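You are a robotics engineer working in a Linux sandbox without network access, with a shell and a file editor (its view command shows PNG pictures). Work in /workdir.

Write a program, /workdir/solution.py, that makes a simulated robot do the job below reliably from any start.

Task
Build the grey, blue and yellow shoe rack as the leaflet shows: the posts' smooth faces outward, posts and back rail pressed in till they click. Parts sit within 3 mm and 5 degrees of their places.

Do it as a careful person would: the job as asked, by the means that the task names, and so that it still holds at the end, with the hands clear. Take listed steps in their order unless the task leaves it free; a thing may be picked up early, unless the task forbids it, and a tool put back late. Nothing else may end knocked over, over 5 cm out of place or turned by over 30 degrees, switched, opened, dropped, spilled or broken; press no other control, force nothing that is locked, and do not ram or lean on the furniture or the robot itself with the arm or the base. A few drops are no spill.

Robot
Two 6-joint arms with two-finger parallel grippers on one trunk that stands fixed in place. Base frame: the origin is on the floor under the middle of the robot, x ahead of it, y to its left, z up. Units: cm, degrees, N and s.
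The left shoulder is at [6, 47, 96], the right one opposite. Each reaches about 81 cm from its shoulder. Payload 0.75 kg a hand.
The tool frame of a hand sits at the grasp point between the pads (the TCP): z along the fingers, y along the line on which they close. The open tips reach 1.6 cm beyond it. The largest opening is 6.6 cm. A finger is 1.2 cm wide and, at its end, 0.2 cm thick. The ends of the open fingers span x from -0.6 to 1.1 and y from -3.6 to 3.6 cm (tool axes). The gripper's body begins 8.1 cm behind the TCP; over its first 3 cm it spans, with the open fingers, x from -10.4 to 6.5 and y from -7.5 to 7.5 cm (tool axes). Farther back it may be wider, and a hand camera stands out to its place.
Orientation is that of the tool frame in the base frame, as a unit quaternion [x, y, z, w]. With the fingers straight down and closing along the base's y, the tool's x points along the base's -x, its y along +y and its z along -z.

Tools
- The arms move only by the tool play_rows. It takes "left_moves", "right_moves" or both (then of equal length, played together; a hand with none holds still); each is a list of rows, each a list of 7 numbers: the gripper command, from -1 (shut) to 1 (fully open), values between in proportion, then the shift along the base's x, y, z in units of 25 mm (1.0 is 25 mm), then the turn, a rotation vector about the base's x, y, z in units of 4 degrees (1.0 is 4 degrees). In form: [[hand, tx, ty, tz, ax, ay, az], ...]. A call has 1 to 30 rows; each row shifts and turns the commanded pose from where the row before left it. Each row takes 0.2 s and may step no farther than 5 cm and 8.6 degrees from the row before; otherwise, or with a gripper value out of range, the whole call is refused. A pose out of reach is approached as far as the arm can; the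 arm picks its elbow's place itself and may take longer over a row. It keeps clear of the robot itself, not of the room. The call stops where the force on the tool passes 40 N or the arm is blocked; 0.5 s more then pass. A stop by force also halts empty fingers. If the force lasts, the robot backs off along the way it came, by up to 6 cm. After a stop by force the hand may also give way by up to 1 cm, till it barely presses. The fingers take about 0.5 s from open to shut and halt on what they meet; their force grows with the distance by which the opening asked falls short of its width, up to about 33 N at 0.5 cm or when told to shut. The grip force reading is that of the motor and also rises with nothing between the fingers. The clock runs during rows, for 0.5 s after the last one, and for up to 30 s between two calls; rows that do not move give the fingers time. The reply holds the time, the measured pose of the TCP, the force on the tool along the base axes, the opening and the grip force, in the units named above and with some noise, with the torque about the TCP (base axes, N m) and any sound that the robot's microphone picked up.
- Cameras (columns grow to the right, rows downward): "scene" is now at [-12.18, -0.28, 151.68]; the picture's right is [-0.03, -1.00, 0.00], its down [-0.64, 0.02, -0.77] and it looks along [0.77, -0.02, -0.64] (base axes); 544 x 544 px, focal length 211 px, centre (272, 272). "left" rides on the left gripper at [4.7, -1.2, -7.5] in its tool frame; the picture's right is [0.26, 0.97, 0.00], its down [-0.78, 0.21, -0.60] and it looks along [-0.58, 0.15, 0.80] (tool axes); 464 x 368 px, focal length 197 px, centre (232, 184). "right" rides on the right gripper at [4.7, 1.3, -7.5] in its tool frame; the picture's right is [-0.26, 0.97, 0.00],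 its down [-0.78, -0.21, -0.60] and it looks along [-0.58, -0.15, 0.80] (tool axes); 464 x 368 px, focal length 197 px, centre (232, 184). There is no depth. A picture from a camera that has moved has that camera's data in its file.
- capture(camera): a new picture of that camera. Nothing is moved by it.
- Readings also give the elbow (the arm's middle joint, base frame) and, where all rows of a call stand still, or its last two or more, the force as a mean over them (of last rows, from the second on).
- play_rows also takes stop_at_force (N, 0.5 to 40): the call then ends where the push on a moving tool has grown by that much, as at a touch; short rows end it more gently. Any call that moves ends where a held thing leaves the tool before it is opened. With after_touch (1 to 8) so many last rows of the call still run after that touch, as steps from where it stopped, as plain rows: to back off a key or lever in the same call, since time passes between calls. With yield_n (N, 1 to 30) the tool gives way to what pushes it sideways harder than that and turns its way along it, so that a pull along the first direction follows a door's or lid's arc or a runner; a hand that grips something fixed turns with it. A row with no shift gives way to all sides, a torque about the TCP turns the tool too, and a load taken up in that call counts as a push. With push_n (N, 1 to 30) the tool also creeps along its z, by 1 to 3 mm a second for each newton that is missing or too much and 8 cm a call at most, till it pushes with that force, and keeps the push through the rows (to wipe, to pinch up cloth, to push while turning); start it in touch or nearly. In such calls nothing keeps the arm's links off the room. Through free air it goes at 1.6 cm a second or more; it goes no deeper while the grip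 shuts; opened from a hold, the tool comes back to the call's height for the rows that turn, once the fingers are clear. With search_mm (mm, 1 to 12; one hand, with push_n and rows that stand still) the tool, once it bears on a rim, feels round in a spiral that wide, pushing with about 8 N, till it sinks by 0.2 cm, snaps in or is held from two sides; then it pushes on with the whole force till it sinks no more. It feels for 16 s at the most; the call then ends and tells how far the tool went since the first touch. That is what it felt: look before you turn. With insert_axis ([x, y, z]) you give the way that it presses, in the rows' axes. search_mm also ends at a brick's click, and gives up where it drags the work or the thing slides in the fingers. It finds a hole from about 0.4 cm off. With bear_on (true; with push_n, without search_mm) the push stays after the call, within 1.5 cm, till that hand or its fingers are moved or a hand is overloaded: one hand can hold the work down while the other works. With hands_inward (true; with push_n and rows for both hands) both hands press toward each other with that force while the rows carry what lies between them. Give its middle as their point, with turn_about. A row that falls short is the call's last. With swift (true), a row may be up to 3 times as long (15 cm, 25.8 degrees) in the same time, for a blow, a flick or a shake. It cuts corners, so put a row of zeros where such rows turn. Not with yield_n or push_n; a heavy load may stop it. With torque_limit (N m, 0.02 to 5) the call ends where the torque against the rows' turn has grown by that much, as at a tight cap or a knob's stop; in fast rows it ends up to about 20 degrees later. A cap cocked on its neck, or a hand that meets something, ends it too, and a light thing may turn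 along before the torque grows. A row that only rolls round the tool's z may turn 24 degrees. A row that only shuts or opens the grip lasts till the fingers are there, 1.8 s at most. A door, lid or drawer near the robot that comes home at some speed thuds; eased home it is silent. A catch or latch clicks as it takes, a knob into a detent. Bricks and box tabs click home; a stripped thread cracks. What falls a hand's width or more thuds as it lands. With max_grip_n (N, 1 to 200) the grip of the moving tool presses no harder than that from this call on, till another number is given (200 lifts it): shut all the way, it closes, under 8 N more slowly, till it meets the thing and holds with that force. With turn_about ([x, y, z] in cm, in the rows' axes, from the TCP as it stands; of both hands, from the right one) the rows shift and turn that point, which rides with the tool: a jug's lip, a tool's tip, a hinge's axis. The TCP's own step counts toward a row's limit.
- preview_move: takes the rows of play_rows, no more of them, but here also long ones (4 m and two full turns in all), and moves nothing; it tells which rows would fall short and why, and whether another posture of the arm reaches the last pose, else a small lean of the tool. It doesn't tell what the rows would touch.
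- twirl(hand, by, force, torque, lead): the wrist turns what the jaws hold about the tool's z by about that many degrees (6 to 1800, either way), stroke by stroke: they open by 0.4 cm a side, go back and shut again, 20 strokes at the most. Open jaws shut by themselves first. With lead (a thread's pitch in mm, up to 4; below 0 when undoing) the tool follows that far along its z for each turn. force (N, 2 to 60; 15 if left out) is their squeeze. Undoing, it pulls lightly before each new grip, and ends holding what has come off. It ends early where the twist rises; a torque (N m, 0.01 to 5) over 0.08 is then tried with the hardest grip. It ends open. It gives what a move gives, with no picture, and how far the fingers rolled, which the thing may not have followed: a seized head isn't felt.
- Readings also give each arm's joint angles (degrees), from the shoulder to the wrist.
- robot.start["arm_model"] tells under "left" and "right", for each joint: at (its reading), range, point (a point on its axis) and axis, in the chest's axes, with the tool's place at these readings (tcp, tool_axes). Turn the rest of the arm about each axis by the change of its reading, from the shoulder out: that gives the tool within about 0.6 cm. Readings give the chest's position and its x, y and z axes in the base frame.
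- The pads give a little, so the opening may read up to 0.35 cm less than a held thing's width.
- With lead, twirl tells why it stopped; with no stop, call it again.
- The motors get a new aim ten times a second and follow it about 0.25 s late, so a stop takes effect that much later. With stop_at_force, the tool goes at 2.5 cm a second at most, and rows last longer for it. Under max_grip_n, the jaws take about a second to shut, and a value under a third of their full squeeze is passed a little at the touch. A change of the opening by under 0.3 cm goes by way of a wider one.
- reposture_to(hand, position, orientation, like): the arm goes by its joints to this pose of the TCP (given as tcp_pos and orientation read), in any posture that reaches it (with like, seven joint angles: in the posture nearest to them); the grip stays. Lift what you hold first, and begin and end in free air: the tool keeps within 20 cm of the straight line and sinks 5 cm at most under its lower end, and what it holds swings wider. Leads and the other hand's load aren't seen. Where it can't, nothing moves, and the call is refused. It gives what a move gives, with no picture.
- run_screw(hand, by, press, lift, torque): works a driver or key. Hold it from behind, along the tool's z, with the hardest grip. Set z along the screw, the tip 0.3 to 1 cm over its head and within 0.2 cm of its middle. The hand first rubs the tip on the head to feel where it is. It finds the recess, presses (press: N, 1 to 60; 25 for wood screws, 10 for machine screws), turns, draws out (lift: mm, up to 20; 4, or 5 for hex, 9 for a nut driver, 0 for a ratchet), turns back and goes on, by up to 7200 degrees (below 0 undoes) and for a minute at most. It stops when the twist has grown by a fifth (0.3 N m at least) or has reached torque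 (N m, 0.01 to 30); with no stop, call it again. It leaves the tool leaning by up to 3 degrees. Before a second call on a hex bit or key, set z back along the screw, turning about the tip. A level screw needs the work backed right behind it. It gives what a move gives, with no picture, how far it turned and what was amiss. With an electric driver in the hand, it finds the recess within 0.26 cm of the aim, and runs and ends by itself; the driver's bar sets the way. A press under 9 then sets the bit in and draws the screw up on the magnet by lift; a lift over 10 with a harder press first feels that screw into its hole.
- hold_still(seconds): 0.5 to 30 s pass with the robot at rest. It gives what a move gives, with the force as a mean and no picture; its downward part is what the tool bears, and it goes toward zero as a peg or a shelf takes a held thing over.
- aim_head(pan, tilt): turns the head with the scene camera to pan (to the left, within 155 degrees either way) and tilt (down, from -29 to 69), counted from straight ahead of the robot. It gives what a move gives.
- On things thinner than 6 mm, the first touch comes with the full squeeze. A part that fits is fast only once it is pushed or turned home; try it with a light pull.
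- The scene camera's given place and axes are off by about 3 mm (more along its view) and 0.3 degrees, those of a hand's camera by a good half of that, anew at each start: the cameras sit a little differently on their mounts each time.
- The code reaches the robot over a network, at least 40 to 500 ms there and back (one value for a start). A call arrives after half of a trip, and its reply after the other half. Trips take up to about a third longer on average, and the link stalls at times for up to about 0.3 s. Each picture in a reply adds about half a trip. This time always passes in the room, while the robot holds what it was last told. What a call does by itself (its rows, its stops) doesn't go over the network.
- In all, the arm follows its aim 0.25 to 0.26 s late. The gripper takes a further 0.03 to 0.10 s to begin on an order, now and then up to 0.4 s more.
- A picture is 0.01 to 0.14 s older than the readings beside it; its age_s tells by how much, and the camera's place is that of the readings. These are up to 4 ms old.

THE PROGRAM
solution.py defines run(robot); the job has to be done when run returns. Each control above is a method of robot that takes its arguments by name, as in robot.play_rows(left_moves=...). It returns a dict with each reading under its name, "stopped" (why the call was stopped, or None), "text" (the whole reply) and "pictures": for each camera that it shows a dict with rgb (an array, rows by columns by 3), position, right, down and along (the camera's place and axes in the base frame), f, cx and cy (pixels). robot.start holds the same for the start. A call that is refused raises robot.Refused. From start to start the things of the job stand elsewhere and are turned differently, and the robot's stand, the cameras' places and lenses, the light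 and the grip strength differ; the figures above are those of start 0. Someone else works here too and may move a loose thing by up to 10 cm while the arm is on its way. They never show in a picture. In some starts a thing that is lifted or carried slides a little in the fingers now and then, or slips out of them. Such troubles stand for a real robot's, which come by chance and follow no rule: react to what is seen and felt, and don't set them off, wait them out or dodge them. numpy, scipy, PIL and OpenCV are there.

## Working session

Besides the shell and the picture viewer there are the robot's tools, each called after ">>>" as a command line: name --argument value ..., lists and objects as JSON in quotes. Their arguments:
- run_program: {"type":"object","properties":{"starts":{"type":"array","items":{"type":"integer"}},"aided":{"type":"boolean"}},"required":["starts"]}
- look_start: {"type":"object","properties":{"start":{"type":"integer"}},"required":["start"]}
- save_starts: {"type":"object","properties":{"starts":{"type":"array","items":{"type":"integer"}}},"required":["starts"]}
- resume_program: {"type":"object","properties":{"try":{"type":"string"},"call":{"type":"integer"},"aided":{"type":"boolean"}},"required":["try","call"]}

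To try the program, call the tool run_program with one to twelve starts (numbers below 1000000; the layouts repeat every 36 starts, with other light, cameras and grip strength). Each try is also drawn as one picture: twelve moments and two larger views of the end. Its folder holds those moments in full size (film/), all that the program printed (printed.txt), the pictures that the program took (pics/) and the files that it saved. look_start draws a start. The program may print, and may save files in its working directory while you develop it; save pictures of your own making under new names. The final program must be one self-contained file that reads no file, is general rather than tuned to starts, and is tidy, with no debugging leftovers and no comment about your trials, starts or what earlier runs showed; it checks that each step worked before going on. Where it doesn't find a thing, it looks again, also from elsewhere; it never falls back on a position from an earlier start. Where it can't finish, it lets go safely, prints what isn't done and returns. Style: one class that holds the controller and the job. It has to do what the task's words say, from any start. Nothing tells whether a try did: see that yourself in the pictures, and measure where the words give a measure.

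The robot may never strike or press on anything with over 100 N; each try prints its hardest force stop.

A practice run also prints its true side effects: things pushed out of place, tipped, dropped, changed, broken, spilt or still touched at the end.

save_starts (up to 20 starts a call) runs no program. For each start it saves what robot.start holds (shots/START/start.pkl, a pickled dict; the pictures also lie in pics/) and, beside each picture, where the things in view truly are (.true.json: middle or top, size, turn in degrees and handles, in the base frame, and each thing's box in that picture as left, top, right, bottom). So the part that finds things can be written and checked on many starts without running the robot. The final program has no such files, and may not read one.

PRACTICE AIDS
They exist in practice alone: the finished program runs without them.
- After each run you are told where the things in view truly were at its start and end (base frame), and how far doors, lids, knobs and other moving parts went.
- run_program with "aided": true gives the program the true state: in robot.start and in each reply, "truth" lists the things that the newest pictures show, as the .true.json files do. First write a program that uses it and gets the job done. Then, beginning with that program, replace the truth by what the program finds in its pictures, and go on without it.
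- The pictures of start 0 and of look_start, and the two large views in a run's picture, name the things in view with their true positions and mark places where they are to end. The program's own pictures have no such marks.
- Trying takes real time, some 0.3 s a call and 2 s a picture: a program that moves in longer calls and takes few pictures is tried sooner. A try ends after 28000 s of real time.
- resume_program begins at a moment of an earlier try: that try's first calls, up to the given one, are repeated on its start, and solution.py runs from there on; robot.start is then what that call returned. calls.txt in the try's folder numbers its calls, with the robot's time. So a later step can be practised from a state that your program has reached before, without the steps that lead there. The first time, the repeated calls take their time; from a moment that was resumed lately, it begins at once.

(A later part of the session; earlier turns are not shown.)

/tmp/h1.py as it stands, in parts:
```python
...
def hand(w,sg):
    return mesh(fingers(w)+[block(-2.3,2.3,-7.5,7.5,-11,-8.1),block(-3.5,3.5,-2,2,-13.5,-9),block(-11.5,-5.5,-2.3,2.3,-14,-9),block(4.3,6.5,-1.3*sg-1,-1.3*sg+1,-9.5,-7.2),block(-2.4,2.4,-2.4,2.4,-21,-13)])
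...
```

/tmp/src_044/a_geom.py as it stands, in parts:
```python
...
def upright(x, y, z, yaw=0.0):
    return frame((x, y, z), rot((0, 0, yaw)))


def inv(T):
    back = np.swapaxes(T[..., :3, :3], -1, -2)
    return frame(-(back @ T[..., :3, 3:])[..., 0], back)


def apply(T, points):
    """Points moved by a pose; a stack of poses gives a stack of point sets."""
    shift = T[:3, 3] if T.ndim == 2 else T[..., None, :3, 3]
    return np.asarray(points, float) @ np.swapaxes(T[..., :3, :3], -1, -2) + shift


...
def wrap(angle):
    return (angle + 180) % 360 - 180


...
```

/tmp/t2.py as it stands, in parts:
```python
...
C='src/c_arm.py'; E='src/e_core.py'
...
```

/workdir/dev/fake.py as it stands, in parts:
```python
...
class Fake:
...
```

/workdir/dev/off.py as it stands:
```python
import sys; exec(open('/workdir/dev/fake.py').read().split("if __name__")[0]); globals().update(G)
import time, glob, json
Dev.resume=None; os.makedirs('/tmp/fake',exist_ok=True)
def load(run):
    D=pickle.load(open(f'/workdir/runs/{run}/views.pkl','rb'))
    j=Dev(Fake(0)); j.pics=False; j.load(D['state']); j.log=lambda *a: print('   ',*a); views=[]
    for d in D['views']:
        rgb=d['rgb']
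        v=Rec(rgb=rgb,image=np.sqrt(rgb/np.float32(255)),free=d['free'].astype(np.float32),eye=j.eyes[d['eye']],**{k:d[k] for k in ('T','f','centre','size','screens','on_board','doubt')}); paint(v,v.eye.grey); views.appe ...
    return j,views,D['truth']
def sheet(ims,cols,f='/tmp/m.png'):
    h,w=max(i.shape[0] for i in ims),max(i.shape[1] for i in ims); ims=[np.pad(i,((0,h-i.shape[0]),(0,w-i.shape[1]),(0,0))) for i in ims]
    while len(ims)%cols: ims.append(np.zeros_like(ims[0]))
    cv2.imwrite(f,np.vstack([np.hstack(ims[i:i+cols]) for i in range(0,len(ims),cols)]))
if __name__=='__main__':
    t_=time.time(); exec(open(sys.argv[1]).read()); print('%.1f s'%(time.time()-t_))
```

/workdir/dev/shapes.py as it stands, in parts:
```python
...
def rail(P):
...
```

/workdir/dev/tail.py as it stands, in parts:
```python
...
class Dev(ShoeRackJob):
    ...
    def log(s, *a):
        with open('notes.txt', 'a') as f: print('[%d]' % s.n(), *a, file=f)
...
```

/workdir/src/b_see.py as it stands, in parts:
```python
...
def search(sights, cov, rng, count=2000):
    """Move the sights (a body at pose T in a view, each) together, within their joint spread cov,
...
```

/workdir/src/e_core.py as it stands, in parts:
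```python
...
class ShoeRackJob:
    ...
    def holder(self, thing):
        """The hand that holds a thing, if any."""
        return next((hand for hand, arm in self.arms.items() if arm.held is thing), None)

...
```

```bash
cd /workdir && cat > /tmp/st2.py <<'E'
import re
for run in sorted(glob.glob('/workdir/runs/03[78]_*')+glob.glob('/workdir/runs/04[46]_*')+glob.glob('/workdir/runs/050_*')):
    notes=open(run+'/notes.txt').read()
    if 'MARK press yellow rail' not in notes: continue
    L=pickle.load(open(run+'/log.pkl','rb')); C=L['calls']
    n0=int(re.search(r'\[(\d+)\] MARK press yellow rail',notes)[1])
    lands=[int(x) for x in re.findall(r'\[(\d+)\] landed',notes) if int(x)>n0]
    j=Dev(Fake(0)); j.pics=False; j.log=lambda *a:0
    for a in lands[:2]:
        out=[]; n=a; sh=None
        key=max(-k-1 for k in L['states'] if k<0 and -k-1<=a); j.load(L['states'][-key-1][2]); rail=j.things['yellow rail']; hand=j.holder(rail)
        while n<=len(C) and (n==a or 'push_n' in C[n-1][1]):
            name,k,r=C[n-1]; T=r.get('truth') or []
            s=[t for t in T if t['name']=='yellow rack shelf']; q=[t for t in T if t['name']=='yellow back rail']
            if s and q:
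                rel=apply(inv(upright(*s[0]['centre'],s[0]['yaw'])),q[0]['centre'])-(0,11.08,2.38)
                out.append('%s%s t%d y%+d%s'%(len(k[hand+'_moves']),np.round(rel,1).tolist(),q[0]['tilt'],wrap(q[0]['yaw']-s[0]['yaw']),'*' if 'snap' in (r.get('heard') or '') else ''))
            n+=1
        g=inv(rail.T)
        print(run[-13:].replace('start',''),hand[0],'%.0f %.1f'%(g[0,3],g[0,2]),' | '.join(out).replace(', ',' ').replace('0.','.').replace('-.0 ','.0 '))
E
python3 dev/off.py /tmp/st2.py 2>&1 | cut -c1-230
```

```text
s/037_10 l 4 -0.7 5[-.2 -.4 2.3] t10 y+0 | 7[.1 -.4 1.4] t9 y+0 | 18[.1 .1 .0] t0 y+0*
s/037_13 l 4 -0.7 5[-.2 -.2 2.3] t10 y+0 | 7[.2 -.1 2.2] t9 y+0 | 7[.1 -.4 1.2] t9 y+1 | 18[.1 .0 .8] t4 y+1 | 3[.1 .0 .8] t4 y+1 | 8[.3 -.1 .8] t4 y+0 | 3[.3 -.1 .8] t4 y+0
s/037_13 l 4 -0.6 5[.0 -.3 2.4] t10 y+0 | 8[.3 -.5 1.7] t10 y+0 | 18[.2 .0 .8] t4 y+0 | 3[.3 .0 .8] t4 y+0 | 9[.2 -.1 .8] t4 y+0 | 3[.2 -.1 .8] t4 y+0
s/037_15 r 0 0.5 5[.0 -.2 2.3] t11 y+0 | 7[.0 -.4 .5] t10 y+0 | 17[.1 .0 .0] t0 y-1*
s/037_16 r -5 0.7 5[.1 -.2 2.4] t10 y+0 | 7[.5 -.7 1.6] t9 y-1 | 16[.4 -.1 1.4] t0 y+0 | 3[.4 -.1 1.4] t1 y+0
s/037_16 r -4 0.8 5[-.2 -.1 2.2] t11 y+1 | 8[.2 -.3 .7] t10 y+0 | 18[.0 .1 .0] t0 y+0*
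s/037_17 r -4 0.7 6[.2 -.3 2.2] t9 y-1 | 8[.2 -.3 1.4] t9 y+0 | 18[.1 .1 .0] t0 y-1*
s/037_20 l 4 -0.7 6[-.2 -.2 2.3] t10 y+0 | 7[.2 -.3 1.6] t9 y+0 | 18[.0 .1 .0] t0 y+0*
s/037_22 l 4 -0.7 6[-.3 -.4 1.9] t10 y+1 | 8[.1 -.3 1.6] t10 y+0 | 18[.1 .1 .0] t0 y+0*
s/037_23 r -0 0.5 5[-.1 -.4 2.1] t11 y+1 | 8[.3 -.6 .9] t10 y+1 | 16[.3 -.2 .8] t4 y+1 | 3[.3 -.2 .8] t4 y+1
s/037_23 r -0 0.6 6[-.1 -.3 2.2] t11 y+1 | 7[.3 -.6 1.0] t10 y+1 | 17[.3 -.1 .8] t4 y+0 | 3[.3 -.1 .8] t4 y+0 | 6[.0 .1 .0] t0 y+0*
ns/037_3 r 0 0.2 5[.1 -.2 2.3] t11 y+0 | 8[-.2 -.4 1.2] t11 y+0 | 18[.0 .0 .0] t0 y+0*
ns/037_7 r 0 0.3 5[.3 -.1 2.2] t8 y-1 | 7[-.2 -.4 1.8] t7 y-1 | 17[-.2 .0 .9] t4 y-1 | 3[-.2 .0 .8] t5 y-1 | 7[-.1 -.1 .8] t5 y-1 | 3[-.1 -.1 .8] t5 y-1
ns/037_7 r 0 0.3 6[.0 -.5 2.0] t10 y+0 | 8[-.2 -.3 .9] t9 y+0 | 18[-.1 .1 .0] t0 y+1*
ns/037_8 l 0 -0.4 6[-.2 -.1 2.2] t11 y+0 | 8[.3 -.6 1.2] t11 y+0 | 18[.0 .0 .0] t0 y-1 | 3[.0 .1 .0] t1 y+0 | 9[.1 .0 .0] t0 y+0 | 3[.1 .0 .0] t0 y+0
ns/037_8 l 0 -0.4 5[.0 -.2 2.1] t11 y+0 | 7[.2 -.4 1.8] t11 y+0 | 17[.1 .0 .0] t0 y+0 | 3[.1 .0 .0] t0 y+0 | 7[.1 .1 .0] t0 y+0 | 3[.1 .1 .0] t0 y+0
ns/037_9 l 4 -0.5 5[-.2 -.3 2.3] t11 y+1 | 8[.1 -.5 1.2] t10 y+1 | 18[.0 .1 .0] t0 y+0*
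s/038_24 r -0 0.5 5[.2 -.2 2.3] t10 y-1 | 8[-.2 -.4 1.2] t10 y+0 | 17[.0 .0 .0] t0 y+0*
s/038_27 r 0 0.5 4[.1 -.3 2.3] t11 y+0 | 8[.0 -.4 .4] t10 y+0 | 18[.0 .1 .0] t0 y+0*
s/038_28 l 4 -0.7 4[-.1 -.3 2.3] t10 y+0 | 7[.4 -.5 2.0] t10 y+0 | 8[.1 -.4 .8] t9 y+1 | 17[-.1 .0 .0] t0 y+0*
s/038_30 r 0 0.5 5[-.1 -.3 2.1] t10 y+0 | 8[.0 -.4 .5] t9 y+0 | 17[.0 .1 .0] t0 y+0*
s/038_31 r 0 0.5 6[-.1 -.2 2.2] t12 y+0 | 7[.2 -.5 .9] t11 y+0 | 17[.0 .0 .0] t0 y+0*
s/038_33 r -4 0.7 5[-.1 -.2 2.2] t11 y+0 | 7[.3 -.4 .9] t11 y+0 | 18[.0 .0 .0] t0 y+0*
s/038_34 l 0 -0.5 5[-.1 -.2 2.3] t10 y+0 | 7[.4 -.4 1.3] t10 y+0 | 18[.1 .1 .0] t0 y+0*
s/038_35 l 4 -0.7 5[-.1 -.3 2.3] t10 y+1 | 8[.3 -.5 2.0] t10 y+1 | 17[.1 .1 .0] t0 y+0*
s/038_36 r -4 0.7 5[.0 .0 2.1] t11 y+1 | 7[.2 -.4 1.6] t10 y+0 | 16[.0 .1 .1] t1 y+0 | 3[.0 .0 .0] t0 y+0*
s/038_50 l 0 -0.5 4[-.1 -.3 1.8] t9 y+0 | 7[.1 -.3 .4] t9 y+0 | 18[.1 .0 .0] t0 y+0*
s/038_53 l -0 -0.3 5[-.1 -.2 2.5] t12 y+0 | 8[.2 -.5 1.3] t11 y+0 | 18[.1 .0 .0] t0 y+0*
s/038_59 r -0 0.2 5[.1 -.3 2.2] t10 y+0 | 7[-.2 -.3 1.1] t10 y-1 | 18[.1 .0 .0] t0 y+0*
044_1010 l 4 -0.7 6[-.1 -.2 2.3] t11 y+0 | 7[.1 -.3 1.4] t10 y-1 | 18[.0 .1 .0] t0 y+0*
044_1014 l -4 -0.4 5[-.1 -.4 2.3] t11 y+0 | 8[.1 -.5 1.0] t11 y+1 | 18[-.1 .1 .0] t0 y+1*
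044_1026 r 0 0.2 6[-.1 -.5 2.1] t10 y+0 | 7[-.2 -.5 1.0] t10 y-1 | 17[-.3 -.1 .8] t4 y+0 | 3[-.3 .0 .8] t4 y+0 | 7[-.2 -.1 .8] t4 y+0 | 3[-.2 -.1 .8] t4 y+0
044_1026 r 0 0.2 4[-.2 -.1 1.8] t10 y+1 | 8[-.1 -.3 .5] t10 y+0 | 18[.0 .1 .0] t0 y+0*
044_1031 r -0 0.3 5[-.1 -.2 2.3] t10 y+1 | 8[-.1 -.4 1.2] t10 y+0 | 18[.1 .1 .0] t0 y+0*
044_1032 r 0 0.5 5[-.1 -.3 2.0] t11 y+1 | 7[.2 -.5 .9] t10 y+1 | 17[.2 -.1 .8] t4 y+0 | 3[.2 -.1 .8] t4 y+0
044_1032 r -0 0.6 5[.0 -.3 2.2] t11 y-1 | 7[.2 -.4 .8] t11 y+0 | 17[.0 .1 .0] t0 y+0*
044_1039 r -0 0.5 5[-.2 -.1 2.3] t10 y+0 | 8[.1 -.5 .9] t10 y+2 | 17[.2 -.1 .8] t4 y+0 | 3[.2 -.1 .8] t4 y+0
044_1039 r -0 0.6 6[-.1 -.3 2.2] t10 y+0 | 7[.1 -.6 1.0] t10 y+1 | 17[.2 -.1 .8] t4 y+0 | 3[.2 -.1 .8] t4 y+0
044_1040 l 4 -0.7 6[-.2 -.1 2.2] t10 y+1 | 8[.2 -.4 1.1] t10 y+0 | 18[.0 .0 .0] t0 y+0*
044_1041 r -4 0.7 4[.0 -.3 2.4] t10 y+0 | 8[.2 -.6 1.3] t9 y+0 | 16[.2 -.1 .8] t4 y+1 | 3[.1 .0 .8] t4 y+1
044_1041 r -4 0.8 5[-.2 -.3 2.1] t10 y+0 | 7[.1 -.5 .8] t10 y+1 | 17[.0 .1 .0] t0 y+1*
044_1042 l 0 -0.5 6[-.1 -.1 2.2] t10 y+0 | 7[.2 -.3 1.3] t10 y+0 | 18[.0 .1 .0] t0 y+0*
046_1032 r -0 0.5 6[.1 -.1 2.3] t10 y+1 | 8[-.1 -.3 .6] t10 y+0 | 17[.1 .1 .0] t0 y+0*
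046_1035 r 1 0.5 5[-.1 .0 2.3] t10 y+1 | 7[-.2 -.5 .9] t9 y+0 | 17[-.2 -.1 .8] t4 y+0 | 3[-.2 .0 .8] t4 y+0 | 7[-.2 .0 .8] t4 y+0 | 3[-.1 .0 .8] t4 y+0
046_1035 r 1 0.4 5[-.1 -.2 2.2] t10 y+1 | 7[-.2 -.3 .5] t9 y+0 | 18[.1 .1 .0] t0 y+0*
046_1037 l 4 -0.7 6[-.3 -.3 2.2] t10 y+1 | 8[-.2 -.3 2.1] t9 y+1 | 8[.1 -.5 .8] t10 y+0 | 18[.0 .0 .0] t0 y+0*
046_1042 l -8 -0.5 5[.1 -.1 2.3] t10 y+0 | 7[.2 -.2 1.6] t9 y+0 | 17[.1 .1 .1] t1 y+0 | 3[.0 .0 .0] t0 y+0*
046_1043 l 4 -0.7 5[-.2 -.1 2.2] t10 y+1 | 7[.1 -.4 1.2] t11 y+0 | 18[.0 .1 .0] t0 y+0*
046_1051 r 0 0.3 6[.1 -.5 2.3] t11 y-1 | 7[-.1 -.5 1.1] t11 y+0 | 18[.1 .1 .0] t0 y+0*
046_1052 l -0 -0.5 6[.1 -.4 2.1] t11 y+1 | 7[.3 -.4 1.1] t11 y+0 | 17[.1 .0 .0] t0 y+0*
046_1053 r 0 0.5 6[.0 -.4 2.0] t10 y+0 | 7[-.1 -.4 .7] t10 y+0 | 17[.1 .0 .0] t0 y+0*
046_1059 r -0 0.5 4[.1 -.3 2.3] t11 y+0 | 7[-.2 -.4 1.7] t10 y+0 | 18[.0 .0 .0] t0 y+0*
046_1060 l 4 -0.7 6[-.3 -.4 2.3] t10 y+1 | 8[.2 -.4 1.7] t9 y+0 | 17[.2 -.1 .8] t4 y+0 | 3[.2 .0 .8] t4 y+0 | 8[.1 .0 .8] t4 y+1 | 3[.0 .0 .8] t4 y+1
046_1060 l 4 -0.6 5[-.3 -.4 2.2] t10 y+1 | 7[.1 -.4 1.0] t10 y+1 | 17[.1 -.1 .8] t4 y+1 | 3[.1 -.1 .8] t4 y+1 | 8[.3 -.1 .8] t4 y+0 | 3[.3 -.1 .8] t4 y+0
050_1070 l 4 -0.8 6[-.2 -.3 2.0] t10 y+0 | 8[.0 -.3 .9] t10 y+1 | 18[.1 .1 .0] t0 y-1*
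050_1074 r -0 0.3 6[.2 -.3 2.2] t10 y-1 | 7[-.1 -.5 1.3] t10 y-1 | 18[.0 .0 .0] t0 y+0*
050_1075 r -0 0.5 5[-.1 -.3 2.2] t10 y+0 | 7[.2 -.4 .8] t10 y+0 | 17[.0 .0 .0] t0 y+0*
050_1077 l -0 -0.5 5[.0 -.2 2.2] t10 y+0 | 7[.2 -.2 1.5] t10 y-1 | 17[.1 .1 .0] t0 y-1*
050_1080 r -4 0.7 5[.0 -.3 2.2] t10 y+0 | 7[.2 -.5 1.0] t10 y+1 | 17[.1 -.1 .9] t3 y+1 | 3[.2 .0 .6] t3 y+0 | 5[.2 .0 .1] t1 y+0 | 3[.0 .0 .0] t0 y+1*
050_1081 l 4 -0.5 6[-.1 -.3 2.2] t10 y+0 | 7[.3 -.4 1.7] t9 y+0 | 17[.3 -.1 .8] t4 y+0 | 3[.3 -.1 .8] t4 y+0 | 9[.2 -.1 .8] t4 y+0 | 3[.3 -.1 .8] t4 y+0
050_1081 l 4 -0.5 5[-.2 .0 2.4] t11 y+0 | 8[.2 -.1 2.0] t10 y+0 | 18[.0 .1 .0] t0 y+0*
050_1082 l 4 -0.7 5[-.3 -.1 2.3] t11 y+1 | 8[-.2 -.1 1.5] t10 y+0 | 18[.0 .0 .0] t0 y+1*
050_1084 l 4 -0.5 5[.0 -.3 2.2] t10 y+0 | 7[.3 -.3 1.5] t9 y+0 | 17[-.1 .1 .0] t0 y+1*
050_1085 l 0 -0.5 3[-.2 -.1 2.2] t11 y+1 | 8[.2 -.2 1.9] t11 y+0 | 17[.1 -.1 .9] t3 y+1 | 3[.1 -.1 .8] t4 y+1 | 9[.2 -.1 .8] t4 y+0 | 3[.2 -.1 .8] t4 y+0
050_1085 l 1 -0.4 5[.0 -.3 2.5] t18 y-2 | 7[.4 -.4 1.8] t18 y-2 | 18[.3 .0 .9] t7 y-2 | 3[.3 .0 .9] t7 y-2 | 8[.2 .1 .8] t6 y-2 | 3[.2 .1 .8] t6 y-2
050_1086 l -0 -0.3 5[-.2 -.2 2.2] t10 y+1 | 8[.1 -.4 1.6] t9 y+1 | 17[.0 .1 .0] t0 y+0*
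050_1093 l 4 -0.4 5[-.1 -.3 2.3] t10 y+0 | 7[.3 -.5 1.8] t9 y+0 | 17[.3 .0 .8] t4 y+0 | 3[.3 .0 .8] t4 y+0 | 8[.2 .0 .8] t4 y+0 | 3[.2 .0 .8] t4 y+0
050_1093 r -0 0.5 5[.0 -.2 2.2] t11 y+1 | 8[.3 -.6 .9] t10 y+1 | 17[.3 .0 .8] t4 y+1 | 3[.3 .0 .8] t4 y+1
5.8 s
```

```bash
cd /workdir && grep -l rail dev/x*.py; grep -h -B3 -A22 "rail" $(grep -l rail dev/x*.py | head -1) | head -60; ls runs | sed 's/_start.*//' | uniq -c | tr '\n' ' '; cat dev/plan.py
```

```text
dev/x9.py
    def go(s):
        views = s.survey(); s.keep(views)
        for t in list(s.robot.alltruth):
            if ('post' in t['name'] and t['tilt'] > 3) or 'rail' in t['name']:
                for k in range(2):
                    try: views.append(s.view_of('right', np.array(t['centre']), 20))
                    except Trouble as e: s.log(e)
        s.keep(views)
      1 003       1 004       1 005       1 006       1 007       1 008       1 009       2 010       1 011       1 012      12 013       3 014       2 015       1 016       2 017       8 018       4 019       2 020       1 021       1 022       2 023      12 024      12 025      10 026       1 027       4 028       4 029      12 030       1 031       1 032       1 033       1 034       1 035      12 036      12 037      12 038      10 039       1 040       1 041       1 042       1 043      11 044      10 045      12 046       1 047       1 048      12 049      12 050 exec(open('/workdir/dev/off.py').read().split("if __name__=='__main__':\n    t_")[0])
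def show(j,th,plan):
    g=grips_of(th.kind); return '%.1f '%plan.cost+' > '.join('%s(%.0f,%.0f,%.0f|%s w%.0f)'%(h[0],*g.T[i][:3,3],' '.join('%.1f'%v for v in g.T[i][:3,2]),g.width[i]) for h,i in [(x.hand,x.grip) for x in plan.steps])
def state(run,n=None):
    j=Dev(Fake(0)); j.pics=False; j.log=lambda *a: 0
    if n is None: j.load(pickle.load(open(f'/workdir/runs/{run}/views.pkl','rb'))['state'])
    else: S=pickle.load(open(f'/workdir/runs/{run}/log.pkl','rb'))['states']; j.load(S[n] if n in S else S[-n-1][2])
    return j
def holders(bx,by):
    j=state('026_start5'); j.board.T=upright(bx,by,74.9)
    for n,T in HOLDERS.items(): j.things[n].T=T
    return j
def goals_for(th,T): return [T,T@leant(KINDS[th.kind].entries[0],.5)] if th.kind!='shelf' else [T,frame(3*EZ)@T]
def sim(j,tag,verbose=False,dx=-4,dy=3,yaw=90):
    W=j.board.T; j.base.T=upright(dx,np.clip(-W[1,3],-dy,dy),1.7,yaw); S=j.pose(j.base); out=[]
    def do(names,sites):
        names=list(names); sites=list(sites)
        while names:
            best=None
            for nm in names:
                for i,T in enumerate(sites):
                    try: p=j.plan_grips(j.things[nm],goals_for(j.things[nm],T))
                    except Trouble: continue
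                    if best is None or p.cost<best[0].cost: best=p,nm,i
            if best is None:
                nm,i=names[0],0; th=j.things[nm]; pick=min(j.pick_costs(h,th,3)[0].min() for h in SIDES); put=min(j.tool_costs(h,th,goals_for(th,sites[0]),grips_of(th.kind).T,grips_of(th.kind).width).min() for h in SIDES)
                out.append(' -%s%s'%('p' if pick>99 else '-','g' if put>99 else '-')); verbose and print(' ',nm,'none')
            else: p,nm,i=best; out.append('%4.1f'%p.cost); verbose and print(' ',nm,(inv(W)@sites[i])[:2,3].round(),show(j,j.things[nm],p))
            j.things[nm].T=inv(W)@sites.pop(i); names.remove(nm)
    for c,nx in (('grey','blue'),('blue','yellow')):
        do([f'{c} corner post {i}' for i in (1,2)],[S@corner_site(s) for s in (1,-1)])
        do([f'{c} side post {i}' for i in (1,2)],[S@side_site(s) for s in (1,-1)])
        S=S@frame((0,0,14.83)); do([nx+' shelf'],[S]); out.append('|')
    do(['yellow rail'],[S@frame((0,DEEP,0))])
    print(tag,W[:2,3].round(0),' '.join(out),flush=True)
if __name__=='__main__':
    t_=time.time(); exec(sys.argv[1]); print('%.1f s'%(time.time()-t_))
```

```bash
cd /workdir; ls; ls runs | tail -30; wc -l src/*.py; diff <(python3 - <<'E'
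print(open('/tmp/keep_final_049.py').read())
E
) runs/049_start1061/solution.py | head
```

```text
dev
pics
runs
shots
solution.py
src
start0
046_start1053
046_start1054
046_start1059
046_start1060
047_start1047
048_start1047
049_start1061
049_start1062
049_start1063
049_start1064
049_start1065
049_start1066
049_start1067
049_start1068
049_start1069
049_start1070
049_start1071
049_start1072
050_start1070
050_start1074
050_start1075
050_start1077
050_start1080
050_start1081
050_start1082
050_start1084
050_start1085
050_start1086
050_start1091
050_start1093
   210 src/a_geom.py
   348 src/b_see.py
   167 src/c_arm.py
   320 src/d_kit.py
   350 src/e_core.py
   157 src/f_plan.py
   217 src/g_hands.py
   219 src/h_fit.py
   154 src/i_survey.py
   159 src/j_find.py
   325 src/k_base.py
  2626 total
2614d2613
< 
```

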